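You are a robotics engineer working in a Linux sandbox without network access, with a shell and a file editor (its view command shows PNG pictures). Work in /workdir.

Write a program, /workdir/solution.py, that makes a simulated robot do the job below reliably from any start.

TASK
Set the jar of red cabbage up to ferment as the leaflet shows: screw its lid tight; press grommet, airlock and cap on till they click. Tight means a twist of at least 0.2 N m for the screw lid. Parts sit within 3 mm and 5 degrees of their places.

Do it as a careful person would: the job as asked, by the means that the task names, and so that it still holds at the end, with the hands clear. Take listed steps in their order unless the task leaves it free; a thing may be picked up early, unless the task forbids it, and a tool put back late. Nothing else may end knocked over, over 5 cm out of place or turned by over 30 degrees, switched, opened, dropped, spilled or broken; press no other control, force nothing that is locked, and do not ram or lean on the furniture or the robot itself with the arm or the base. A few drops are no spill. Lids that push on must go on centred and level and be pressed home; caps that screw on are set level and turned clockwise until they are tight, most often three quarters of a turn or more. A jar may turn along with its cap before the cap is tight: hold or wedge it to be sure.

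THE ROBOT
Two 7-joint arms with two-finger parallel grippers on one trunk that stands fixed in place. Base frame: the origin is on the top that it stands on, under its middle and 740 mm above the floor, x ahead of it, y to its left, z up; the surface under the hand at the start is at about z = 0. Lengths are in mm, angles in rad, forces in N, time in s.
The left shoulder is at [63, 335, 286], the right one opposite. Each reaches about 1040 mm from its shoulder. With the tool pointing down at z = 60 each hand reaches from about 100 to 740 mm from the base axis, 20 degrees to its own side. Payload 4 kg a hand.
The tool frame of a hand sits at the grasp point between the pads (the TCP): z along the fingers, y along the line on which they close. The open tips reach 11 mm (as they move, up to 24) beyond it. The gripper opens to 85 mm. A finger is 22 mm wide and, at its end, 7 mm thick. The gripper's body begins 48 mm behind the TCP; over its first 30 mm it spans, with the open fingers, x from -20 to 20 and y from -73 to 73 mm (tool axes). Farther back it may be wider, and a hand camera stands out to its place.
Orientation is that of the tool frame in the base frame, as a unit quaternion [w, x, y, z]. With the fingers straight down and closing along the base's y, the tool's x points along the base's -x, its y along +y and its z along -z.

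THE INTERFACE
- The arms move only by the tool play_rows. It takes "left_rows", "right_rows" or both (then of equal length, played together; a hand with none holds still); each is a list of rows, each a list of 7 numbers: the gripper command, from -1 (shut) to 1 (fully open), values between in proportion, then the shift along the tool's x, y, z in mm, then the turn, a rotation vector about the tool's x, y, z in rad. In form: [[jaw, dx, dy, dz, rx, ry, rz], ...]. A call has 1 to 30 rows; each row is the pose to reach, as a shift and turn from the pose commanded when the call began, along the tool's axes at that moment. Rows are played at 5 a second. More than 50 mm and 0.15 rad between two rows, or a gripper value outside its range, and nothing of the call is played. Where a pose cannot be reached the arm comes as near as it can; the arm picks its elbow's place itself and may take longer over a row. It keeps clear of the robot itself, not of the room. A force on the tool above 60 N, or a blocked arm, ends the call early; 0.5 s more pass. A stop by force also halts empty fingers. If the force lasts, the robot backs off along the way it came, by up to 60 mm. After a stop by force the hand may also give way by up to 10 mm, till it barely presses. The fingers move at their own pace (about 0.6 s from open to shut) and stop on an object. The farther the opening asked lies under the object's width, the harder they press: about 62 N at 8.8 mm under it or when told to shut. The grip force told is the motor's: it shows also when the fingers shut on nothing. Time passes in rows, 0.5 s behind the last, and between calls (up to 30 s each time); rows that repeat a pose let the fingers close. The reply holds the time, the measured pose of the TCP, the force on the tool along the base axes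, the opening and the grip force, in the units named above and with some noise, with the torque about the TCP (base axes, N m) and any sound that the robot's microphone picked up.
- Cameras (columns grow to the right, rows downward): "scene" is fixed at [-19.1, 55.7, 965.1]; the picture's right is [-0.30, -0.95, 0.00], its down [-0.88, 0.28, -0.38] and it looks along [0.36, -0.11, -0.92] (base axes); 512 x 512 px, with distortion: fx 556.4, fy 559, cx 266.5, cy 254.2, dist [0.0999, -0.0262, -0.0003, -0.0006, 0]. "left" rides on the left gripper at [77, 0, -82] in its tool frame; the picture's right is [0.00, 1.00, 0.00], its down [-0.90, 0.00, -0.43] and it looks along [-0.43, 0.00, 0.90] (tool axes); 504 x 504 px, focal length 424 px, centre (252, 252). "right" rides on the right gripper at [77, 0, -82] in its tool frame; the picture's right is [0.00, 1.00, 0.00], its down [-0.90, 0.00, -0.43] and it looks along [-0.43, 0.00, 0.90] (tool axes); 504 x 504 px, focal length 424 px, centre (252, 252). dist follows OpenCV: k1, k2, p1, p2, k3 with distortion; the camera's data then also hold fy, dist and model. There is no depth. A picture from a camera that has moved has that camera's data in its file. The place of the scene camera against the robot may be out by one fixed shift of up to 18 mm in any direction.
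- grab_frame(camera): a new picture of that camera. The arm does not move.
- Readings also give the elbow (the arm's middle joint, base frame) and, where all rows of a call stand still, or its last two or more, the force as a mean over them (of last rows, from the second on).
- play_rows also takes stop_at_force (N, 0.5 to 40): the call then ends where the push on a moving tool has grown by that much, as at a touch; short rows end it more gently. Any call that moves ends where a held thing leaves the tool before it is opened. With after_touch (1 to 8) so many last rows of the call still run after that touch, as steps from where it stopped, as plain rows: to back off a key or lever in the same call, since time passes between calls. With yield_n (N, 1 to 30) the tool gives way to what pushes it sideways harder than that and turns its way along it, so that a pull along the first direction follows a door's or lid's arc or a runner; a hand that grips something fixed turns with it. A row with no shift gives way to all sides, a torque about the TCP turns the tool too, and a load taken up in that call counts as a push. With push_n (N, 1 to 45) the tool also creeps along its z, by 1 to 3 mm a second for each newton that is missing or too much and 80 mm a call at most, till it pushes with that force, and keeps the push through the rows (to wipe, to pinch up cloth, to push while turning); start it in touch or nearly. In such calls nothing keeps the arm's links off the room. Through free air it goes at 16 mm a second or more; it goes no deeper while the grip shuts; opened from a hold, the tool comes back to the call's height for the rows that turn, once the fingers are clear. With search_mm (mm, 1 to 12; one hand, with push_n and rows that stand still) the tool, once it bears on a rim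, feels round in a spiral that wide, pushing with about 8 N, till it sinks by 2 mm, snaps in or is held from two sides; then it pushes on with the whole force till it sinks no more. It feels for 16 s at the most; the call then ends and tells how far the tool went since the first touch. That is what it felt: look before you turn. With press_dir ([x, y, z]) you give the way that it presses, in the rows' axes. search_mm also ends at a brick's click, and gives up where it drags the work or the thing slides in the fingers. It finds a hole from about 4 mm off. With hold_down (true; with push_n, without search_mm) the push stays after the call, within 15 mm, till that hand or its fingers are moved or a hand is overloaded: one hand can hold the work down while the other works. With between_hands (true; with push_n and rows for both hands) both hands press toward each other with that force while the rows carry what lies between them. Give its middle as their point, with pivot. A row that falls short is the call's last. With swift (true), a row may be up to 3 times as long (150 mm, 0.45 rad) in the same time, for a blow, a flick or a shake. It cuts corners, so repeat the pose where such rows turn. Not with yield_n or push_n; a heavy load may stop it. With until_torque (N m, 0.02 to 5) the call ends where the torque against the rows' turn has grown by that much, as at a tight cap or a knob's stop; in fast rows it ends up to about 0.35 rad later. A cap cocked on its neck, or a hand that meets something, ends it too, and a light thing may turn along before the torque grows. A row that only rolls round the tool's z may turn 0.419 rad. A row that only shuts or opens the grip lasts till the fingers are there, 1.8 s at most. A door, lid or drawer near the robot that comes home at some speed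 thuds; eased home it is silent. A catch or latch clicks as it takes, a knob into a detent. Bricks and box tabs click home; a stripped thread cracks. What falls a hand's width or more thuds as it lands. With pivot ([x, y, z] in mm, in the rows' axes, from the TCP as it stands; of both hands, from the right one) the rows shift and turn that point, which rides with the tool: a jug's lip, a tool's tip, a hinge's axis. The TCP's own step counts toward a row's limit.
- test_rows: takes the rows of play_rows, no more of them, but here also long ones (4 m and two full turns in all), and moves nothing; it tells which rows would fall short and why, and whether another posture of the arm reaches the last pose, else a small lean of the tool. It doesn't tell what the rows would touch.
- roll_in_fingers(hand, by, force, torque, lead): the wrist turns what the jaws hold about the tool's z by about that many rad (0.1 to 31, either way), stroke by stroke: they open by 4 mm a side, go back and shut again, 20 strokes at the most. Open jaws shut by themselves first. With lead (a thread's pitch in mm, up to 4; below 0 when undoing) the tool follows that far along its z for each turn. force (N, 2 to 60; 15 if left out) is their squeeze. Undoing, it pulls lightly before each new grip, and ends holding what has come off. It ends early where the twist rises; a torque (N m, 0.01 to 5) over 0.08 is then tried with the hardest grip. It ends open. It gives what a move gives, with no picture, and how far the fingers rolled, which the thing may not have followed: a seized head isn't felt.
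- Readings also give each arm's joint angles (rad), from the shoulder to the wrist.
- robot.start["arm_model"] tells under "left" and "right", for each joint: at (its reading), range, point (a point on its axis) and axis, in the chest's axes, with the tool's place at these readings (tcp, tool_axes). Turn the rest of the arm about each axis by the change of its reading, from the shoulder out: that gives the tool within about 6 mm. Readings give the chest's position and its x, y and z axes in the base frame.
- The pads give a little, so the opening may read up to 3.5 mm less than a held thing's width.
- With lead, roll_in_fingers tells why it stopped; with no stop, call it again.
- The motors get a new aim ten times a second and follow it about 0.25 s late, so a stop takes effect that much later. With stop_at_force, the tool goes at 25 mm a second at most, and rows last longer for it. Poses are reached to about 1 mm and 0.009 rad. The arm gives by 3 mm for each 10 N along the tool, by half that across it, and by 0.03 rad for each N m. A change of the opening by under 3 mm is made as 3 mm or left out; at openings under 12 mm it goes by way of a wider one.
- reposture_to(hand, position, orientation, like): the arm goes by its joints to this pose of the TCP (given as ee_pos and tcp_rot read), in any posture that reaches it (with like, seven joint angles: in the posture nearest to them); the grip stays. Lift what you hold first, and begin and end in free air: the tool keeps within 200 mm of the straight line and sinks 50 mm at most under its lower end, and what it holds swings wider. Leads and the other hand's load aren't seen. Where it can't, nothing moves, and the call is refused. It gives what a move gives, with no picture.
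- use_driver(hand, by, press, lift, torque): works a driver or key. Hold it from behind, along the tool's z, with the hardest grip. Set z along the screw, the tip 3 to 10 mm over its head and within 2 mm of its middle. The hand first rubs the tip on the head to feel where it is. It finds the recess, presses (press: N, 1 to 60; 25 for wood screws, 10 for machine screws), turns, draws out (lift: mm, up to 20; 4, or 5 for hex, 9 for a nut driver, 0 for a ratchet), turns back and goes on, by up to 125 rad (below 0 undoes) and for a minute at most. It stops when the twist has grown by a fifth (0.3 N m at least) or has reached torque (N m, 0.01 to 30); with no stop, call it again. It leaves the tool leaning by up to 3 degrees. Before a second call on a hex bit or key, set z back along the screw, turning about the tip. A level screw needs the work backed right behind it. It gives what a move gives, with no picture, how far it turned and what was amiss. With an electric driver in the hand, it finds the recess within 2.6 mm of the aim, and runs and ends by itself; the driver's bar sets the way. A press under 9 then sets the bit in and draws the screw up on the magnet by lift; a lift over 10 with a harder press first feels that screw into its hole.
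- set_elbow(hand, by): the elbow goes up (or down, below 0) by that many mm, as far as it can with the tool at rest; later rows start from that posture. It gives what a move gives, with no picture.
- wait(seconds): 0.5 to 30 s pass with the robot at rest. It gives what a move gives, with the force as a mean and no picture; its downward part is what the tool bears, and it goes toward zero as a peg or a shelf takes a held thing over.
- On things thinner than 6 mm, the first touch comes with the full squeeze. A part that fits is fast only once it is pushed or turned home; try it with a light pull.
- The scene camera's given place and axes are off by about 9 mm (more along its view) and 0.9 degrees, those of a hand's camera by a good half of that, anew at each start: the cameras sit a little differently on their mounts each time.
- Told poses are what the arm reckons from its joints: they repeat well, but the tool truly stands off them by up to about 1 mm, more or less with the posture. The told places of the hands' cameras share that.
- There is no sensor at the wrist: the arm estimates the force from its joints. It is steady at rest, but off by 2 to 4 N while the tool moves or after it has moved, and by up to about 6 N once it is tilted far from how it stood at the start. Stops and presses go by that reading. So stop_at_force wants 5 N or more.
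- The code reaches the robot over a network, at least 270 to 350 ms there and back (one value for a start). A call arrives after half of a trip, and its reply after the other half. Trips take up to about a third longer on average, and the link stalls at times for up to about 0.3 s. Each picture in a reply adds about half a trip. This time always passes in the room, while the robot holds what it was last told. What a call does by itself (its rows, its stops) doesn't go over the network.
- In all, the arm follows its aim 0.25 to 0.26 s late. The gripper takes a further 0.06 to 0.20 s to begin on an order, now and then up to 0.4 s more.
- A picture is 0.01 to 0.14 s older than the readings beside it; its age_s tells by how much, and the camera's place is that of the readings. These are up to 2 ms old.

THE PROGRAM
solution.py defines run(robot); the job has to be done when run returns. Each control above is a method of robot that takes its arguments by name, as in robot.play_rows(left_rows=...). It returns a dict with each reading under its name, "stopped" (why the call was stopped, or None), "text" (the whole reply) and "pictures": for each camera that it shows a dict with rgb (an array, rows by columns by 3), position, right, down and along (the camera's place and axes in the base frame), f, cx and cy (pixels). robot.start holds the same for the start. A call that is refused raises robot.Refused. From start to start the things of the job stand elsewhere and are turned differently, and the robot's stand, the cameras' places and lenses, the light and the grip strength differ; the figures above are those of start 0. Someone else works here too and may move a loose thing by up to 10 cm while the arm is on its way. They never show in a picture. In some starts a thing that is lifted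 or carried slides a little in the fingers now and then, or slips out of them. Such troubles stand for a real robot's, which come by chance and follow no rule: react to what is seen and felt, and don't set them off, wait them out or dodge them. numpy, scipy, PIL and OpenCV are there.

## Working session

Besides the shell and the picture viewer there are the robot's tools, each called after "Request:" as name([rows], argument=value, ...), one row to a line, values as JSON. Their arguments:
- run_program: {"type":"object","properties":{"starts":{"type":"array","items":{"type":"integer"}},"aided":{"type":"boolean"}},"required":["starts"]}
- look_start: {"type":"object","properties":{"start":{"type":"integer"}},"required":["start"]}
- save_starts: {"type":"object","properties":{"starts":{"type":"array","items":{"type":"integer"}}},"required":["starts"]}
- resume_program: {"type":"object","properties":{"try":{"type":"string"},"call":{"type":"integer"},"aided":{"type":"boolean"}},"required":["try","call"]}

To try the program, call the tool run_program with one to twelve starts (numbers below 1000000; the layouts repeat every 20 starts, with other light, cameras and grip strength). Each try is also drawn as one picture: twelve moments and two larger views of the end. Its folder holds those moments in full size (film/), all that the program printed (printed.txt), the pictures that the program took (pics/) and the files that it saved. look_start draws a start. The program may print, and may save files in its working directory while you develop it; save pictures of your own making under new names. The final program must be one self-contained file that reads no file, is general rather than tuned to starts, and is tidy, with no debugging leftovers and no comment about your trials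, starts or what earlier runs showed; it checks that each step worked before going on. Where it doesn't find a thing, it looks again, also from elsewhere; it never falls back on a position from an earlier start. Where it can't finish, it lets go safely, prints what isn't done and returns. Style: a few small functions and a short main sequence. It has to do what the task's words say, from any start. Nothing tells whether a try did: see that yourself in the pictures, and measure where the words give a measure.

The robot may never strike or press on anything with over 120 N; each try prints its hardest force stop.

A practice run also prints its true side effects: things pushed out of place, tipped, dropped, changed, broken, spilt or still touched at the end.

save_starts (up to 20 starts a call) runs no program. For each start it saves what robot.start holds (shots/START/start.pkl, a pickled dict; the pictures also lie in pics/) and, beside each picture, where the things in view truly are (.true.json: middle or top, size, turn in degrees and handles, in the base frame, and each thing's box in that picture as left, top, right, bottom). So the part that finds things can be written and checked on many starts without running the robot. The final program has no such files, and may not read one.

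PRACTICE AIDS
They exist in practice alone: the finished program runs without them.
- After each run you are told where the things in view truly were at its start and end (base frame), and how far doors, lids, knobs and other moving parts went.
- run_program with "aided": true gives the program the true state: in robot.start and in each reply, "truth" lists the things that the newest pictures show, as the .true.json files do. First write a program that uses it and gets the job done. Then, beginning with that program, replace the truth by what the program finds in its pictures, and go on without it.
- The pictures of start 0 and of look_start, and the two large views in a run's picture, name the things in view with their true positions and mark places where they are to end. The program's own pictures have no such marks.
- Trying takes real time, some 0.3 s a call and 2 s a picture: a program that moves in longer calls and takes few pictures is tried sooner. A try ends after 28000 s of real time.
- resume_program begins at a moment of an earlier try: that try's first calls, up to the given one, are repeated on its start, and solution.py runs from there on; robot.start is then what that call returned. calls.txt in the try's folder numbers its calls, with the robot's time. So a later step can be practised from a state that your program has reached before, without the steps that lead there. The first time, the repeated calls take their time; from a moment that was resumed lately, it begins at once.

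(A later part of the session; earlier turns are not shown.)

```bash
cd /workdir && cat src/a_geom.py src/b_vision.py src/c_things.py
```

```text
"""Set a jar of red cabbage up to ferment: grid, weight, ring, lid, grommet, airlock, float, cap.

Lengths are in mm, angles in rad and forces in N. A pose is a 4 x 4 matrix, in the base frame
unless said otherwise. A part's own z is its axis, pointing up as it sits on the jar.
"""
import copy
from dataclasses import dataclass

import cv2
import numpy as np
from scipy.spatial.transform import Rotation

UP = np.array([0.0, 0.0, 1.0])
YAWS = np.arange(24) * np.pi / 12
inverse = np.linalg.inv
length = np.linalg.norm


class Trouble(Exception):
    """A step did not work out."""


class Missing(Trouble):
    """A thing was not to be seen from anywhere."""


# ---------------------------------------------------------------- geometry

def pose(x=0.0, y=0.0, z=0.0, rx=0.0, ry=0.0, rz=0.0):
    """A shift and a rotation vector as a pose."""
    matrix = np.eye(4)
    matrix[:3, :3] = Rotation.from_rotvec([rx, ry, rz]).as_matrix()
    matrix[:3, 3] = x, y, z
    return matrix


def step_of(matrix):
    """A pose as a shift and a rotation vector."""
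    return np.r_[matrix[:3, 3], Rotation.from_matrix(matrix[:3, :3]).as_rotvec()]


def apply(matrix, points):
    return points @ matrix[:3, :3].T + matrix[:3, 3]


def raised(matrix, by):
    return pose(z=by) @ matrix


def tilt(matrix):
    """Angle between a pose's z and the vertical, up or down."""
    return np.arccos(min(1.0, abs(matrix[2, 2])))


def azimuth(vector):
    return np.arctan2(vector[1], vector[0])


def pointing(place, yaw, lean=0.0):
    """Tool pose: fingers down, camera towards yaw; lean tips the wrist away from the camera's side."""
    return pose(*place, rz=yaw) @ pose(ry=-lean) @ pose(rx=np.pi)


def fingertip(opening):
    """How far the fingertips reach beyond the TCP."""
    return 0.92 * np.sqrt(57.15 ** 2 - (opening / 2 - 4.9) ** 2) - 28.6


class Solid:
    """A box about a pose's origin, or with two half sizes a cylinder about its z."""

    def __init__(self, where, *half):
        self.into, self.half = inverse(where), np.array(half, float)

    def distance(self, points):
        """Signed distance of points from the surface."""
        local = np.abs(apply(self.into, points))
        if len(self.half) == 2:
            local = np.stack([np.hypot(local[..., 0], local[..., 1]), local[..., 2]], -1)
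        gap = local - self.half
        return length(np.maximum(gap, 0), axis=-1) + np.minimum(gap.max(-1), 0)

    def blocks(self, points, eye):
        """Whether it lies between each point and the eye."""
        start = apply(self.into, points)
        ray = apply(self.into, eye) - start + 1e-9
        middles, spans = -start / ray, (self.half[[0, -2, -1]] - 0.3) / np.abs(ray)
        if len(self.half) == 2:
            rate = np.sum(ray[..., :2] ** 2, -1, keepdims=True)
            middles[..., :2] = -np.sum((start * ray)[..., :2], -1, keepdims=True) / rate
            room = (self.half[0] - 0.3) ** 2 - np.sum((start + middles * ray)[..., :2] ** 2, -1, keepdims=True)
            spans[..., :2] = np.sqrt(np.maximum(room, 0) / rate)
        return np.maximum((middles - spans).max(-1), 0) < np.minimum((middles + spans).min(-1), 1)


# ---------------------------------------------------------------- shapes

@dataclass(frozen=True)
class Round:
    """Cylinders (radius, from z, to z) on one axis; one of no height is just a rim."""
    cylinders: tuple
    clear: bool = False
    bulk: tuple = ()
    hollow: float = -1.0

    def solids(self, where):
        return [Solid(where @ pose(z=(low + high) / 2), radius, (high - low) / 2)
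                for radius, low, high in self.bulk or self.cylinders if high > low]

    def outline(self, eye):
        """Points on the edges that face the eye, and the edges' directions."""
        points, tangents = [], []
        for radius, low, high in self.cylinders:
            angles = np.linspace(0, 2 * np.pi, int(16 + 1.5 * radius), endpoint=False)
            out = np.column_stack([np.cos(angles), np.sin(angles), 0 * angles])
            for z, open_face in {low: eye[2] < low, high: eye[2] > high}.items():
                seen = out[(out @ eye > radius) | open_face | self.clear]
                points.append(radius * seen + z * UP)
                tangents.append(np.cross(UP, seen))
            if length(eye[:2]) > radius:
                heights = np.arange(low + 2, high - 1, 2.5)[:, None] * UP
                for angle in azimuth(eye) + np.array([-1, 1]) * np.arccos(radius / length(eye[:2])):
                    points.append(heights + radius * np.array([np.cos(angle), np.sin(angle), 0]))
                    tangents.append(0 * heights + UP)
        return np.vstack(points), np.vstack(tangents)


class Hoop(Round):
    """A thin ring, whose outline runs on both sides of its wall."""

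    def outline(self, eye):
        (radius, low, high), = self.cylinders
        angles = np.linspace(0, 2 * np.pi, 90, endpoint=False)
        out = np.column_stack([np.cos(angles), np.sin(angles), 0 * angles])
        core, tangents = (radius + self.hollow) / 2 * out + (low + high) / 2 * UP, np.cross(UP, out)
        across = np.cross(tangents, eye - core)
        across /= length(across, axis=1, keepdims=True)
        halves = [np.sum(across * out, 1) * (radius - self.hollow) / 2, across[:, 2] * (high - low) / 2]
        across *= length(halves, 1.5, axis=0)[:, None]
        return np.vstack([core + across, core - across]), np.vstack([tangents, tangents])


@dataclass(frozen=True)
class Edged:
    """Straight edges, each given by its two ends, and boxes (middle, turn, half sizes)."""
    edges: list
    boxes: tuple = ()
    clear: bool = False
    hollow: float = -1.0

    def solids(self, where):
        return [Solid(where @ pose(*middle, *turned), *half) for middle, turned, half in self.boxes]

    def outline(self, eye):
        starts, ends = np.array(self.edges, float).transpose(1, 0, 2)
        shares = np.linspace(0.1, 0.9, 16)[:, None, None]
        tangents = (ends - starts) / length(ends - starts, axis=1, keepdims=True)
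        return (starts + shares * (ends - starts)).reshape(-1, 3), np.tile(tangents, (16, 1))


def rectangle(near, far, half_width):
    """The four edges of a rectangle from a near (x, z) to a far one."""
    corners = [(x, side * half_width, z) for (x, z), side in ((near, -1), (near, 1), (far, 1), (far, -1))]
    return list(zip(corners, corners[1:] + corners[:1]))


PADS = Edged([tuple((x, side * y, z) for x, y, z in edge) for side in (-1, 1) for edge in (
    ((-10.8, 42.6, 7.5), (-10.8, 42.6, -21.7)), ((-7.8, 42.6, 10.5), (7.8, 42.6, 10.5)),
    ((10.8, 44.2, 8.5), (10.8, 44.2, -26.7)), ((10.8, 49.35, 8.5), (10.8, 49.35, -26.7)),
    ((10.8, 44.2, 7.55), (10.8, 49.35, 7.55)), ((10.8, 44.2, -26.7), (10.8, 49.35, -26.7)))])


def finger_solids(tool, opening):
    tip = fingertip(opening)
    return [Solid(tool @ pose(0, side * (opening / 2 + thick / 2), tip - behind), wide, thick / 2, long)
            for side in (-1, 1) for wide, thick, behind, long in ((11.5, 8, 18.5, 19), (8, 15, 30, 18), (12, 26, 55, 20))]


# ---------------------------------------------------------------- vision

def edge_field(image):
    """At each pixel, cos and sin of twice the edge's direction, scaled to about 1 on a clean edge."""
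    dx, dy = (np.atleast_3d(cv2.Sobel(image, cv2.CV_32F, *order, scale=0.125)) for order in ((1, 0), (0, 1)))
    xx, yy, xy = (dx * dx).sum(2), (dy * dy).sum(2), (dx * dy).sum(2)
    around = cv2.GaussianBlur(xx + yy, (0, 0), 2.0)
    return np.dstack([xx - yy, 2 * xy]) / (2 * around + 1.5e-3)[..., None]


class View:
    """A picture of a hand's camera, with the place it was taken from."""

    def __init__(self, arm, picture):
        self.arm, self.fingers = arm, finger_solids(arm.pose, arm.width)
        self.told = np.eye(4)
        self.told[:3] = np.column_stack([picture[key] for key in ("right", "down", "along", "position")])
        self.told_mount = inverse(arm.pose) @ self.told
        self.focal, self.centre = picture["f"], np.array([picture["cx"], picture["cy"]])
        self.shades = cv2.GaussianBlur(np.log(np.float32(picture["rgb"]) + 16), (0, 0), 0.7)
        self.edges = edge_field(self.shades)

    @property
    def tool(self):
        return self.told @ inverse(self.arm.told_mount)

    @property
    def camera(self):
        return self.tool @ self.arm.mount

    def moved_to(self, tool):
        """The same camera and fingers at another pose of the tool, to tell what they would see."""
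        view = copy.copy(self)
        view.told, view.fingers = tool @ self.arm.told_mount, finger_solids(tool, self.arm.width)
        return view

    def project(self, points):
        local = apply(inverse(self.camera), points)
        return self.centre + self.focal * local[..., :2] / np.maximum(local[..., 2:], 1.0)

    def sees(self, points, solids):
        """Which points are in the picture and behind neither a finger nor a solid."""
        pixels, eye = self.project(points), self.camera[:3, 3]
        seen = np.all((pixels > 3) & (pixels < np.array(self.shades.shape[1::-1]) - 4), axis=-1)
        for solid in (self.fingers + solids) * bool(seen.any()):
            seen[seen] = ~solid.blocks(points[seen], eye)
        return seen

    def tints(self, colour, points, solids):
        """A measure of colour at those of the points that are seen."""
        columns, rows = np.int32(self.project(points[self.sees(points, solids)]) + 0.5).T
        return colour(self.shades)[rows, columns]


def moved(frame, step):
    """The motion that a shift along a frame's axes and a turn round them make."""
    return frame @ pose(*step) @ inverse(frame)


def trace(shape, where, frame, view, hiders):
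    """A shape's visible outline in a view: pixels, edge directions and how the pixels follow a frame's moves."""
    points, tangents = shape.outline(apply(inverse(where), view.camera[:3, 3]))
    seen = view.sees(apply(where, points), hiders + ([] if shape.clear else shape.solids(where)))
    points, tangents = apply(where, points[seen]), tangents[seen] @ where[:3, :3].T
    pixels = view.project(points)
    along = view.project(points + 0.1 * tangents) - pixels
    angle = 2 * np.arctan2(along[:, 0], -along[:, 1])
    slopes = [view.project(apply(moved(frame, nudge), points)) - pixels for nudge in 1e-4 * np.eye(6)]
    return pixels, np.column_stack([np.cos(angle), np.sin(angle)]), np.array(slopes) * 1e4


def align(sightings, spread, rounds):
    """The step, within about spread, that lays outlines best on edges, and the share of them borne out.

    A sighting is a shape, its pose, the frame along and round whose axes it moves, a view and what may hide it.
    """
    dice, spread = np.random.default_rng(0), np.array(spread, float)
    mean, scatter = np.zeros(6), np.diag(spread)
    for count in range(rounds):
        if count % 3 == 0:
            origin, traces = mean, [(view, *trace(shape, moved(frame, mean) @ where, frame, view, hiders))
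                                    for shape, where, frame, view, hiders in sightings]
        total = sum(len(pixels) for _, pixels, _, _ in traces)
        if total < 20:
            return np.zeros(6), 0.0
        offsets = dice.normal(size=(1500 if count < 2 else 300, 6)) @ scatter
        scores = np.zeros(len(offsets))
        for view, pixels, directions, slopes in traces:
            if len(pixels):
                moves = np.tensordot(offsets, slopes, 1)
                blur = float(np.clip(0.15 * moves.std(), 0.01, 3.0))
                spots = np.float32(pixels + moves + np.tensordot(mean - origin, slopes, 1))
                found = cv2.remap(cv2.GaussianBlur(view.edges, (0, 0), blur), spots, None, cv2.INTER_LINEAR)
                scores += np.einsum("kni,ni->k", found, directions) * np.hypot(1, blur) / (total + 12 * len(traces))
        stray = np.sum(((mean + offsets) / (spread + 1e-9)) ** 2, axis=1)
        best = offsets[np.argsort(0.002 * stray - scores)[:20]]
        mean = mean + best.mean(0)
        scatter = np.linalg.qr(np.vstack([(best - best.mean(0)) / np.sqrt(20), 0.3 * scatter]))[1]
    return mean, float(scores.max())


def fit(shape, where, frame, spread, views, hiders, rounds=12):
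    """Move a shape along and round a frame's axes till its outline lies on edges; gives its pose and score."""
    step, score = align([(shape, where, frame, view, hiders) for view in views], spread, rounds)
    return moved(frame, step) @ where, score


def calibrate(arm, views):
    """Find where the camera really sits on the hand, from the open fingers' pads in its pictures."""
    arm.mount = arm.told_mount = views[0].told_mount @ pose(
        *np.mean([step_of(inverse(views[0].told_mount) @ view.told_mount) for view in views], 0))
    still = copy.copy(views[0])
    still.edges, still.fingers = np.median([view.edges for view in views], 0), []
    pads, score = fit(PADS, still.tool, still.tool, (4, 4, 6, 0.005, 0.005, 0.005), [still], [], rounds=21)
    arm.mount = inverse(pads) @ still.camera
    return score


MAP_STEP = 3.0


def lattice(x_from, x_to, y_to):
    x, y = np.meshgrid(np.arange(x_from, x_to, MAP_STEP), np.arange(-y_to, y_to, MAP_STEP))
    return np.dstack([x, y, 0 * x])


MAP = lattice(-60, 600, 504)


def level_map(views, colour, height, hiders):
    """A measure of colour drawn on a level plane and averaged over the views, and where it is known."""
    total, count = np.zeros((2, *MAP.shape[:2]), np.float32)
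    for view in views:
        seen = view.sees(MAP[::2, ::2] + height * UP, hiders).repeat(2, 0).repeat(2, 1)
        pixels = np.float32(view.project(MAP + height * UP))
        total += seen * cv2.remap(colour(view.shades), pixels, None, cv2.INTER_LINEAR, None, cv2.BORDER_REPLICATE)
        count += seen
    return total / np.maximum(count, 1), np.float32(count > 0)


def zone_mean(layer, known, zone):
    """At each cell of a map, its mean over a zone round that cell; NaN where too little of the zone is known."""
    shown, total = (cv2.filter2D(values, -1, np.float32(zone / zone.sum()), borderType=cv2.BORDER_CONSTANT)
                    for values in (known, layer))
    return np.where(shown > 0.5, total / np.maximum(shown, 0.5), np.nan)


def likely_poses(thing, attitudes, views, hiders):
    """Poses at which the thing's plan stands out best in its colour from an even ground, each with the contrast."""
    height = apply(attitudes[0], thing.face * UP)[2] - 0.5
    colour, known = level_map(views, thing.colour, height, hiders)
    patch, contrasts = lattice(-228, 229, 228) + height * UP, []
    for attitude in attitudes:
        away = thing.shape.solids(attitude)[0].distance(patch)
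        away = np.maximum(away, thing.shape.hollow - length(patch[..., :2], axis=-1))
        ground, squares = (zone_mean(layer, known, (away > 3) & (away < 12)) for layer in (colour, colour ** 2))
        unevenness = 0.7 * np.sqrt(np.abs(squares - ground ** 2)) * isinstance(thing.shape, Round)
        contrasts.append(np.nan_to_num(zone_mean(colour, known, away < 0.5) - ground - unevenness, nan=-1.0))
    contrast, poses = np.max(contrasts, 0), []
    floor = contrast.max() / 2.5
    while len(poses) < 6 and contrast.max() > floor:
        cell = np.unravel_index(contrast.argmax(), contrast.shape)
        poses.append((pose(*MAP[cell]) @ attitudes[np.argmax([layer[cell] for layer in contrasts])], contrast[cell]))
        contrast[length(MAP - MAP[cell], axis=-1) < 35] = -1
    return poses

# ---------------------------------------------------------------- the things

def tinted(red, blue, within):
    """Likeness to a hue, given as the logs of red and of blue over green."""
    return lambda shades: np.maximum(0, 1 - np.hypot(shades[..., 0] - shades[..., 1] - red,
                                                     shades[..., 2] - shades[..., 1] - blue) / within)


def standing_out(level, by):
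    """How far a level from 0 to 255 lies over its surroundings, as a share of by."""
    level = np.uint8(np.clip(level, 0, 255))
    return np.clip((np.float32(level) - cv2.medianBlur(level, 121)) / by, 0, 1)


def white(shades):
    return standing_out(45 * shades.min(2), 12)


def milky(shades):
    return (white(shades) + standing_out(128 + 200 * (shades[..., 2] - shades[..., 1]), 30)) / 2


def black(shades):
    return tinted(0.03, -0.03, 0.35)(shades) * np.clip((4.9 - shades.max(2)) / 0.8, 0, 1)


def not_green(shades):
    return 4 * np.clip(shades[..., 0] - shades[..., 1], -0.25, 0.08)


def turned(attitude, yaws=YAWS):
    return [pose(rz=yaw) @ attitude for yaw in yaws]


@dataclass(frozen=True, eq=False)
class Thing:
    name: str
    shape: object
    colour: object
    face: float                 # height, in its own frame, at which it is widest
    attitudes: tuple            # lists of the ways it may lie
    seat: float = 0.0           # its height over the table once home


@dataclass(frozen=True, eq=False, kw_only=True)
class Part(Thing):
    width: float                # where it is gripped
    squeeze: float              # how far under that width the fingers are asked
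    pinches: tuple              # points (y, z) at which to grip it, the best first
    base: Thing                 # what it is centred on
    leans: tuple = (0.0, -0.25, 0.25)
    proud: float = 0.0          # how much higher it may rest before it is brought home
    drop: float = 0.0           # how far it may fall when let go
    press: float = None         # opening of the fingers that press it home


UPRIGHT = [pose()]
LEAFLET = Thing("leaflet", Edged(rectangle((0, 0), (134, 265), 210),
                                 (((76, 0, 128), (0, 0.468, 0), (10, 210, 148.5)),
                                  ((129, 0, 101), (0, 0.468, 0), (70, 210, 148.5)),
                                  ((100, 0, 10), (0, 0, 0), (100, 213, 12)))),
                not_green, 2, (turned(pose(), np.linspace(-0.3, 0.3, 13)),))
REST = Thing("drying rest", Edged(rectangle((-160, 8), (30, 8), 45) + rectangle((-20, 34), (20, 34), 45), (
    ((-65, 0, 4), (0, 0, 0), (95, 45, 4)), ((0, 0, 17), (0, 0, 0), (20, 45, 17)),
    ((-111, 22, 8), (0, 0, 0), (46, 4, 8)), ((-111, -22, 8), (0, 0, 0), (46, 4, 8)))),
    tinted(0.33, -0.33, 0.45), 8, (turned(pose()),))
JAR = Thing("jar", Round(((57.7, 86, 86), (55.5, 83.5, 83.5), (39, 106, 106), (36.2, 103, 103),
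                          (38.8, 132.5, 132.5), (33.8, 138.7, 138.7), (31.2, 139, 139)), clear=True,
                         bulk=((58, 0, 88), (50, 88, 98), (40, 98, 140))),
            tinted(0.4, 0.2, 0.5), 85, (UPRIGHT,))
JAR_RIM = 140.0
WIDE_LEANS = (0.0, -0.25, 0.25, -0.5, 0.5)
GRID = Part("press grid", Round(((28.9, 0, 3.6), (23.9, 3.6, 3.6), (5.9, 3.6, 28.5), (3.6, 31, 31)), hollow=23),
            white, 3.8, (UPRIGHT,), width=12, squeeze=4, pinches=((0, 19),), base=JAR, seat=105)
WEIGHT = Part("weight", Round(((27.9, 1.2, 11.1), (11.9, 11.1, 25), (6.4, 25, 25))),
              tinted(-0.25, 0.3, 0.4), 11, (UPRIGHT,), width=24, squeeze=5, pinches=((0, 20.5),), base=GRID, seat=109)
RING = Part("sealing ring", Hoop(((38.7, 0, 6.8),), clear=True, hollow=33.8),
            tinted(0.78, -0.25, 0.45), 6.4, ([pose(z=16)], UPRIGHT), width=5, squeeze=5,
            pinches=((36, 1), (36, 6.5), (36, 8)), base=JAR, seat=134, leans=(0.0,), proud=8, drop=14)
LID = Part("screw lid", Round(((42.1, 0, 24.1), (20, 24.1, 44), (8.3, 44, 44))),
           tinted(-0.43, -0.31, 0.36), 24, (UPRIGHT,), width=40, squeeze=10, pinches=((0, 34),),
           base=RING, seat=120, proud=7)
GROMMET = Part("grommet", Round(((12.8, 8, 18), (5.1, 17, 17)), bulk=((12.8, 7, 16.9),)),
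               black, 17, ([pose(z=27)],), width=26, squeeze=8, pinches=((0, 15.5),),
               base=LID, seat=157, proud=3, press=0)
CUP = Part("airlock cup", Round(((18, 23.5, 71), (14.8, 71, 71), (17, 21.5, 21.5), (4.4, 1.4, 21))),
           milky, 47, tuple(turned(pose(-47, 0, 18, ry=np.pi / 2), yaws) for yaws in np.split(YAWS, 2)),
           width=36, squeeze=4, pinches=((0, 42), (0, 52), (0, 24)),
           base=LID, seat=154.5, leans=(1.0, 1.25, 0.8, 1.57, -0.8, -1.0, -1.25, -1.57), proud=5, press=22)
FLOAT = Part("float", Round(((10.8, 1, 32.7), (10.1, 34, 34))),
             tinted(0.51, -0.77, 0.42), 30, (UPRIGHT,), width=22, squeeze=4, pinches=((0, 31),),
             base=CUP, seat=187, leans=WIDE_LEANS, drop=20)
CAP = Part("airlock cap", Round(((21.6, 1, 13.5), (20, 15, 15))),
           tinted(0.17, -0.9, 0.7), 13, (UPRIGHT,), width=43, squeeze=4, pinches=((0, 10),),
           base=CUP, seat=214.5, leans=WIDE_LEANS, proud=5, press=12)
PARTS = (GRID, WEIGHT, RING, LID, GROMMET, CUP, FLOAT, CAP)

POLE = Solid(pose(-75, 0, 405, ry=-0.25), 20, 310)
ROBOT_SOLIDS = [POLE, Solid(pose(z=42), 54, 43), Solid(pose(-5, 0, 56), 85, 28, 56),
                Solid(pose(60, 330, 170), 52, 170), Solid(pose(60, -330, 170), 52, 170)]
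```

```bash
cd /workdir && cat src/d_arm.py src/e_scene.py src/f_plan.py
```

```text
# ---------------------------------------------------------------- the arms

UPPER_ARM, FOREARM, WRIST_TO_TCP = 420.8, 314.4, 309.5
JOINT_LIMITS = np.array([3.05, 2.2, 3.05, 2.53, 3.05, 2.04, 3.05])
TRAVEL_HEIGHT = 340.0


class Arm:
    """One arm, its gripper and its camera."""

    def __init__(self, robot, side):
        self.robot, self.side = robot, side
        self.sign = 1 if side == "left" else -1
        self.shoulder = np.array([60.0, 330.0 * self.sign, 285.8])
        self.opening = 85.0         # as last asked
        self.load = None            # pose of the held part in the tool's frame
        self.source = None          # pose of the tool where it took that part
        self.mount = None           # pose of the camera in the tool's frame
        self.clicks = 0
        self.read(robot.start, np.eye(4))

    def read(self, reply, aim):
        """Take in the readings; the aim is the pose that the next rows start from."""
        place, quat, self.force, self.torque, self.width, self.squeeze = (
            np.array(reply[f"{self.side}_{key}"], float) for key in
            ("ee_pos", "tcp_rot", "contact_force", "ft_torque", "gripper_width", "grasp_force"))
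        self.pose = pose(*place, *Rotation.from_quat(np.roll(quat, -1)).as_rotvec())
        self.clicks += "snap" in str(reply.get("heard"))
        lag = step_of(inverse(aim) @ self.pose)
        self.aim = self.pose if reply.get("stopped") or length(lag[:3]) > 2.5 or length(lag[3:]) > 0.02 else aim

    def holds(self):
        return self.squeeze > 2.5 and self.width > 2

    def posture(self, tool):
        """Joint angles, elbow up, for a pose of the tool, and the least margin to a limit or to the pole."""
        reach = apply(tool, -WRIST_TO_TCP * UP) - self.shoulder
        bend = (reach @ reach - UPPER_ARM ** 2 - FOREARM ** 2) / (2 * UPPER_ARM * FOREARM)
        elbow = np.arccos(np.clip(bend, -1, 1))
        lift = np.arctan2(length(reach[:2]), reach[2]) - np.arctan2(
            FOREARM * np.sin(elbow), UPPER_ARM + FOREARM * np.cos(elbow))
        wrist = pose(ry=-lift - elbow) @ pose(rz=-azimuth(reach)) @ tool
        joints = np.array([-azimuth(reach), lift, 0, elbow, azimuth(wrist[:, 2]), np.arccos(wrist[2, 2]),
                           np.arctan2(-wrist[2, 1], wrist[2, 0])])
        joints[::2] *= self.sign
        forearm = np.linspace(apply(pose(rz=azimuth(reach)) @ pose(ry=lift), UPPER_ARM * UP), reach, 12)
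        off_pole = POLE.distance(self.shoulder + forearm).min() / 100 - 0.5
        return joints, min(*(JOINT_LIMITS - np.abs(joints)), elbow - 0.25, joints[5] - 0.25, off_pole)

    def tool_at(self, joints):
        yaw, lift, _, elbow, twist, bend, roll = joints * self.sign ** np.arange(1, 8)
        return (pose(*self.shoulder, rz=-yaw) @ pose(ry=lift) @ pose(z=UPPER_ARM, ry=elbow)
                @ pose(z=FOREARM, rz=twist) @ pose(ry=bend) @ pose(z=WRIST_TO_TCP, rz=roll + np.pi))

    def above(self, tool):
        """The pose at travelling height over a pose, drawn in where it would be out of reach."""
        high = raised(tool, max(0.0, TRAVEL_HEIGHT - tool[2, 3]))
        reach = apply(high, -WRIST_TO_TCP * UP) - self.shoulder
        high[:2, 3] -= reach[:2] * max(0.0, 1 - np.sqrt(700 ** 2 - reach[2] ** 2) / length(reach[:2]))
        return high

    def outward(self, place, by=0.0):
        """Fingers down at a place, with the camera on the side away from the shoulder and then turned on."""
        return pointing(place, azimuth(place - self.shoulder) + by)

    def play(self, steps, **options):
        """Play rows of a shift and a turn in the tool's axes, at the opening last asked; tells of a stop."""
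        rows = [[self.opening / 42.5 - 1, *map(float, step)] for step in steps]
        reply = self.robot.play_rows(**{f"{self.side}_rows": rows}, **options)
        self.read(reply, self.aim @ pose(*steps[-1]))
        return bool(reply["stopped"])

    def bear_down(self, force):
        self.play(np.zeros((8, 6)), push_n=force)
        self.aim = self.pose

    def grip(self, opening):
        self.opening = opening
        self.play(np.zeros((4, 6)))

    def glide(self, target):
        """Go straight to a pose through free air, easing in and out."""
        for _ in range(3):
            step = step_of(inverse(self.aim) @ target)
            count = 2 + int(max(length(step[:3]) / 28, length(step[3:]) / 0.08))
            self.play(np.outer(np.r_[1 - np.cos(np.linspace(0, np.pi, count + 1)[1:]), 2] / 2, step))
            if length(self.force) > 25:
                raise Trouble("the hand met something")
            if length((self.aim - target)[:3, 3]) < 0.3:
                return
        raise Trouble("the arm fell short")

    def lower(self, height, slack):
        """Go slowly down to a height or to a touch, twice if that comes more than slack too soon; gives the rest."""
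        for _ in range(2):
            step = np.r_[(height - self.aim[2, 3]) * self.aim[2, :3], 0, 0, 0]
            self.play(np.linspace(0, step, 2 + min(29, int(length(step) / 3)))[1:], stop_at_force=6)
            if self.pose[2, 3] < height + slack:
                break
        return self.pose[2, 3] - height

    def feel_in(self):
        """Feel round on a rim till the load sinks in."""
        self.play(np.zeros((3, 6)), push_n=10, search_mm=4, press_dir=(-self.aim[2, :3]).tolist())
        self.aim = self.pose

    def rise(self, by):
        """Ease off what the hand bears on and go straight up."""
        self.play(np.outer(np.linspace(0.1, 1, 10) ** 2, np.r_[by * self.aim[2, :3], 0, 0, 0]))

    def swing(self, target, splits=3):
        """Go up to travelling height and by the joints to a pose there, in halves if that is refused."""
        if self.pose[2, 3] < TRAVEL_HEIGHT - 5:
            self.glide(self.above(self.aim))
        quat = np.roll(Rotation.from_matrix(target[:3, :3]).as_quat(), 1)
        try:
            self.read(self.robot.reposture_to(hand=self.side, position=target[:3, 3].tolist(), orientation=quat.tolist(),
                                              like=self.posture(target)[0].tolist()), target)
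        except self.robot.Refused:
            if not splits:
                raise
            for stop in self.above(self.tool_at((self.posture(self.aim)[0] + self.posture(target)[0]) / 2)), target:
                self.swing(stop, splits - 1)

    def park(self):
        place = np.array([60.0, 640.0 * self.sign, 380.0])
        if length(self.pose[:3, 3] - place) > 10:
            self.swing(self.outward(place))

    def look(self):
        return View(self, self.robot.grab_frame(camera=self.side)["pictures"][self.side])


# ---------------------------------------------------------------- keeping track

SEEN = 0.22                     # least share of a thing's outline that counts as seeing it


def top_of(thing):
    return max(high for _, _, high in thing.shape.cylinders)


def radius_of(thing):
    return thing.shape.cylinders[0][0]


def middle(thing, where):
    """Level axes at a thing's middle."""
    return pose(*apply(where, thing.face * UP))


def sliding(thing, where, by):
    """The spread of a thing that can only slide and turn on its support."""
    turns = isinstance(thing.shape, Edged) or tilt(where) > 0.5
    return by, by, 0, 0, 0, turns * by / (100 if isinstance(thing.shape, Edged) else 40)


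def coloured(thing, where, views, hiders):
    """Whether a part's colour shows just inside its rim."""
    if thing not in PARTS:
        return True
    radius, _, high = thing.shape.cylinders[0]
    points = apply(where, (radius - 2.4) * np.column_stack([np.cos(YAWS), np.sin(YAWS), 0 * YAWS]) + high * UP)
    tints = np.hstack([view.tints(thing.colour, points, hiders) for view in views])
    return tints.sum() > 0.12 * len(tints)


def match(thing, where, by, views, hiders, rounds=12):
    """Slide a thing by some mm till its outline fits; the score counts only if its colour is there too."""
    where, score = fit(thing.shape, where, middle(thing, where), sliding(thing, where, by), views, hiders, rounds)
    return where, score * coloured(thing, where, views, hiders)


def simplest(thing, where, frame, spreads, views, hiders, margin):
    """Fit a thing within a small spread, and within a wide one only if that is better by a margin."""
    small, wide = (fit(thing.shape, where, frame, spread, views, hiders, 15) for spread in spreads)
    return wide if wide[1] > small[1] + margin else small


class Scene:
    """Where everything was last seen."""

    def __init__(self, robot):
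        self.arms = [Arm(robot, "left"), Arm(robot, "right")]
        self.refused = robot.Refused
        self.poses = {}
        self.stack = [JAR]
        self.fast = set()           # parts on the jar that are not to be taken off again
        self.misses = []            # things that a close look did not bear out, and where
        self.grips = []             # arms and poses of the tool already tried on the present part

    def solids(self, *but):
        return ROBOT_SOLIDS + [solid for thing, where in self.poses.items() if thing not in but
                               for solid in thing.shape.solids(where)]

    def hiders(self, thing):
        return self.solids(*(self.stack[:self.stack.index(thing)] if thing in self.stack else []), thing)

    def seat(self, part):
        return pose(*self.poses[part.base][:2, 3], part.seat)

    def top(self):
        return max(thing.seat + top_of(thing) for thing in self.stack)

    def put(self, thing, where):
        """Note a thing's pose; what is on the jar moves as one."""
        self.poses[thing] = where
        for other in self.stack * (thing in self.stack):
            self.poses[other] = pose(*where[:2, 3], other.seat)

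    def lose(self, thing):
        """Forget where a thing is, so that it is searched for."""
        for lost in self.stack if thing in self.stack else [thing]:
            self.poses.pop(lost, None)

    def doubt(self, thing):
        """Forget where a thing is, and think less of that place from now on."""
        self.misses.append((thing, self.poses[thing]))
        self.lose(thing)

    def refit(self, thing, view, by):
        """Find a thing within some mm of its last place."""
        where, score = match(thing, self.poses[thing], by, [view], self.hiders(thing))
        if score < SEEN:
            self.doubt(thing)
            raise Trouble(f"the {thing.name} is not where it was")
        self.put(thing, where)

    def refine(self, thing, view):
        """Take a closer look into account, if it shows enough of a thing."""
        where, score = match(thing, self.poses[thing], 1.5, [view], self.hiders(thing))
        if score > 2 * SEEN:
            self.put(thing, where)

    def check_ends(self, part, view):
        """Make sure which way a part points that lies on its side."""
        ways = self.poses[part], self.poses[part] @ pose(z=2 * part.face, rx=np.pi)
        (_, score), (other, rival) = (match(part, way, 6, [view], self.hiders(part)) for way in ways)
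        if rival > max(score + 0.03, SEEN):
            self.put(part, other)
            raise Trouble("it lies the other way round")

    def search(self, thing, views):
        """Look for a thing anywhere on the table; tells whether it was found."""
        hiders, found = self.hiders(thing), []
        for attitudes in [[pose(z=thing.seat)]] if thing in self.stack else thing.attitudes:
            for where, contrast in likely_poses(thing, attitudes, views, hiders):
                where, score = match(thing, where, 5, views, hiders, 9)
                misses = sum(other is thing and length((place - where)[:3, 3]) < 20 for other, place in self.misses)
                if score > 0.6 * SEEN:
                    found.append((score * contrast * 0.3 ** misses, where))
        if found:
            _, where = max(found, key=lambda candidate: candidate[0])
            spread = (3, 3, 5, 0.12, 0.12, 0.05) if thing in PARTS and thing not in self.stack else np.zeros(6)
            self.put(thing, simplest(thing, where, middle(thing, where), (sliding(thing, where, 2), spread), views,
                                     hiders, 0.15)[0])
        return bool(found)

    def make_room(self, arm):
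        self.arms[self.arms[0] is arm].park()

    def true_up(self, arm, views):
        """Turn a camera about the pads so that its views agree on where the things are."""
        step, _ = align([(thing.shape, where, view.tool, view, self.hiders(thing)) for view in views if view.arm is arm
                         for thing, where in self.poses.items()], (0, 0, 0, 0.012, 0.012, 0.005), 9)
        arm.mount = inverse(pose(*step)) @ arm.mount

    def search_all(self, views):
        self.search(LEAFLET, views)
        any(self.search(thing, views) for thing in (LID, RING, JAR) if thing in self.stack)
        for thing in (REST, *PARTS):
            if thing not in self.stack:
                self.search(thing, views)

    def survey(self, shift):
        """Look round with the free hands and find the jar and all that is not yet on it."""
        views, untried = [], [arm for arm in self.arms if arm.mount is None]
        for arm in self.arms:
            if arm.load is None:
                self.make_room(arm)
                arm.grip(85)
                for yaw in np.linspace(-2.6, 2.6, 6):
                    arm.swing(arm.outward(np.array([290 - shift, (130 - shift) * arm.sign, TRAVEL_HEIGHT]), yaw))
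                    views.append(arm.look())
                if arm in untried:
                    calibrate(arm, views[-6:])
        self.search_all(views)
        if untried:
            for arm in untried:
                self.true_up(arm, views)
            self.search_all(views)

    def find(self, *things):
        """Look round, from other places if need be, till the things are found."""
        for shift in (0, 70, -70, None):
            missing = [thing.name for thing in things if thing not in self.poses]
            if missing and shift is None:
                raise Missing("not found: " + ", ".join(missing))
            if missing:
                self.survey(shift)


# ---------------------------------------------------------------- choosing how to hold the hand

LOOK_RISE = 90.0
WORST_STRAIN = 10.0


def hand_balls(opening):
    """The hand as balls (x, y, z, radius) in the tool's frame."""
    balls = [(83, 0, -95, 24), (0, 0, -63, 20)] + [(0, 0, z, 46) for z in range(-125, -330, -40)]
    for side in (-1, 1):
        balls += [(55, 28 * side, -150, 22), (0, 25 * side, -63, 20), (0, side * (43 + 0.12 * opening), -63, 20)]
        for behind, radius in ((3.5, 3.5), (12, 3.5), (22, 6.5), (38, 9), (59, 15)):
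            balls += [(x * max(0, 11 - radius), side * (opening / 2 + radius), fingertip(opening) - behind, radius)
                      for x in (-1, 0, 1)]
    return np.array(balls)


def surroundings(scene, arm, *but):
    """What a hand has to keep off: the things, the table, the other arm and the neighbours' places."""
    sides = [where[1, 3] for where in scene.poses.values()]
    return scene.solids(*but) + [
        Solid(pose(z=-50), 2000, 2000, 50), Solid(pose(60, -330 * arm.sign, 400), 68, 400),
        Solid(pose(350, min(sides) - 220, 0), 250, 100, 270), Solid(pose(350, max(sides) + 260, 0), 250, 100, 270),
        Solid(pose(700, 0, 0), 60, 2000, 270)]


def rooms(tool, stops, balls, solids):
    """How near the hand comes to each solid on a way through some places, its attitude kept."""
    way = np.vstack([np.linspace(start, end, 7) for start, end in zip(stops, stops[1:])])
    points = way[:, None] + balls[:, :3] @ tool[:3, :3].T
    return np.array([np.min(solid.distance(points) - balls[:, 3]) for solid in solids])


def strain(arm, tool, balls, solids):
    """How awkward it is to come down to a pose: joints near their limits, little room, a leaning hand."""
    stops = tool, raised(tool, LOOK_RISE), arm.above(tool)
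    margin = min(arm.posture(stop)[1] for stop in stops)
    if margin < 0.04:
        return np.inf
    room = rooms(tool, [stop[:3, 3] for stop in stops], balls, solids)
    return np.sum(np.exp(-room / 10) + 2 * np.maximum(0, 0.5 - room)) + 0.05 / margin + 0.5 * tilt(tool)


def approaches(arm, where, hold, opening, solids):
    """The tool's poses round a part's axis that are at hold in the part's frame, each with its strain."""
    balls, tools = hand_balls(opening), [where @ pose(rz=yaw) @ hold for yaw in YAWS]
    return [(cost, tool) for tool in tools if (cost := strain(arm, tool, balls, solids)) < WORST_STRAIN]


def turn_between(one, other):
    return np.arccos(np.clip((np.sum(one[:3, :3] * other[:3, :3]) - 1) / 2, -1, 1))


def nearest(tool, choices):
    """The easiest of some approaches for a tool that comes from a pose, and its cost."""
    return min(((cost + 0.4 * turn_between(tool, other), other) for cost, other in choices),
               key=lambda pair: pair[0], default=(np.inf, None))


def holds_on(part):
    """The tool's poses in the part's frame at which it can be gripped, each with a handicap."""
    for rank, (y, z) in enumerate(part.pinches):
        for order, lean in enumerate(part.leans):
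            yield 1.5 * rank + 0.25 * order, (pointing((0, y, z + 6 * abs(np.sin(lean))), 0, lean)
                                              @ pose(z=6 - fingertip(part.width)))


def staleness(scene, arm, tool):
    """A handicap for a grip that is like one already tried."""
    return sum(np.exp(-turn_between(tool, other) - length((tool - other)[:3, 3]) / 50)
               for user, other in scene.grips if user is arm)


def plan_grip(scene, part):
    """The arm, the hold and the tool's pose that suit best both where the part lies and where it is to go."""
    options = []
    for arm in scene.arms:
        by_jar = surroundings(scene, arm, part, *scene.stack)
        on_jar = length((scene.poses[part] - scene.poses[JAR])[:2, 3]) < 15
        around = by_jar if on_jar else surroundings(scene, arm, part)
        for handicap, hold in holds_on(part):
            takings = approaches(arm, scene.poses[part], hold, part.width + 14, around)
            settings = takings and approaches(arm, scene.seat(part), hold, part.width + 8, by_jar)
            options += [(handicap + cost + staleness(scene, arm, tool) + nearest(tool, settings)[0], arm, hold, tool)
                        for cost, tool in takings]
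    cost, *choice = min(options, key=lambda option: option[0], default=[np.inf])
    if cost == np.inf:
        scene.doubt(part)
        raise Trouble(f"no room to take the {part.name}")
    return choice


def vantage(scene, part, tool, view):
    """A pose near one over the jar from which the camera sees past the fingers and the part to what that goes on."""
    if tilt(tool) < 0.55:
        return tool @ pose(-55, 0, -62)
    arm, base, where = view.arm, part.base.shape, scene.poses[part.base]

    def cost(stop):
        shown = len(trace(base, where, where, view.moved_to(stop), part.shape.solids(stop @ arm.load))[0])
        return (strain(arm, stop, hand_balls(part.width), surroundings(scene, arm, part))
                + length((stop - tool)[:3, 3]) / 100 + 2 * turn_between(stop, tool) - min(shown, 160) / 25)

    return min((tool @ pose(ry=-dip * np.sign(tool[2, 0])) @ pose(0, y, z)
                for dip in (0, 0.5) for y in (-90, -60, 60, 90) for z in (0, -50, -100, -150)), key=cost)


def carry(scene, arm, part, target):
    """Bring a part to a pose of the tool: straight across where the way is free, else by way of travelling height."""
    corner = raised(arm.aim, max(0.0, target[2, 3] - arm.aim[2, 3]))
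    balls = np.vstack([hand_balls(part.width), np.r_[apply(arm.load, part.face * UP), 45]])
    way = [raised(target, 15) * share + corner * (1 - share) for share in np.linspace(0, 1, 6)]
    if (turn_between(corner, target) < 0.3 and min(arm.posture(stop)[1] for stop in way) > 0.03 and
            rooms(corner, [corner[:3, 3], target[:3, 3]], balls, surroundings(scene, arm, part)).min() > 10):
        arm.glide(corner)
    else:
        arm.swing(arm.above(target))
    arm.glide(target)
```

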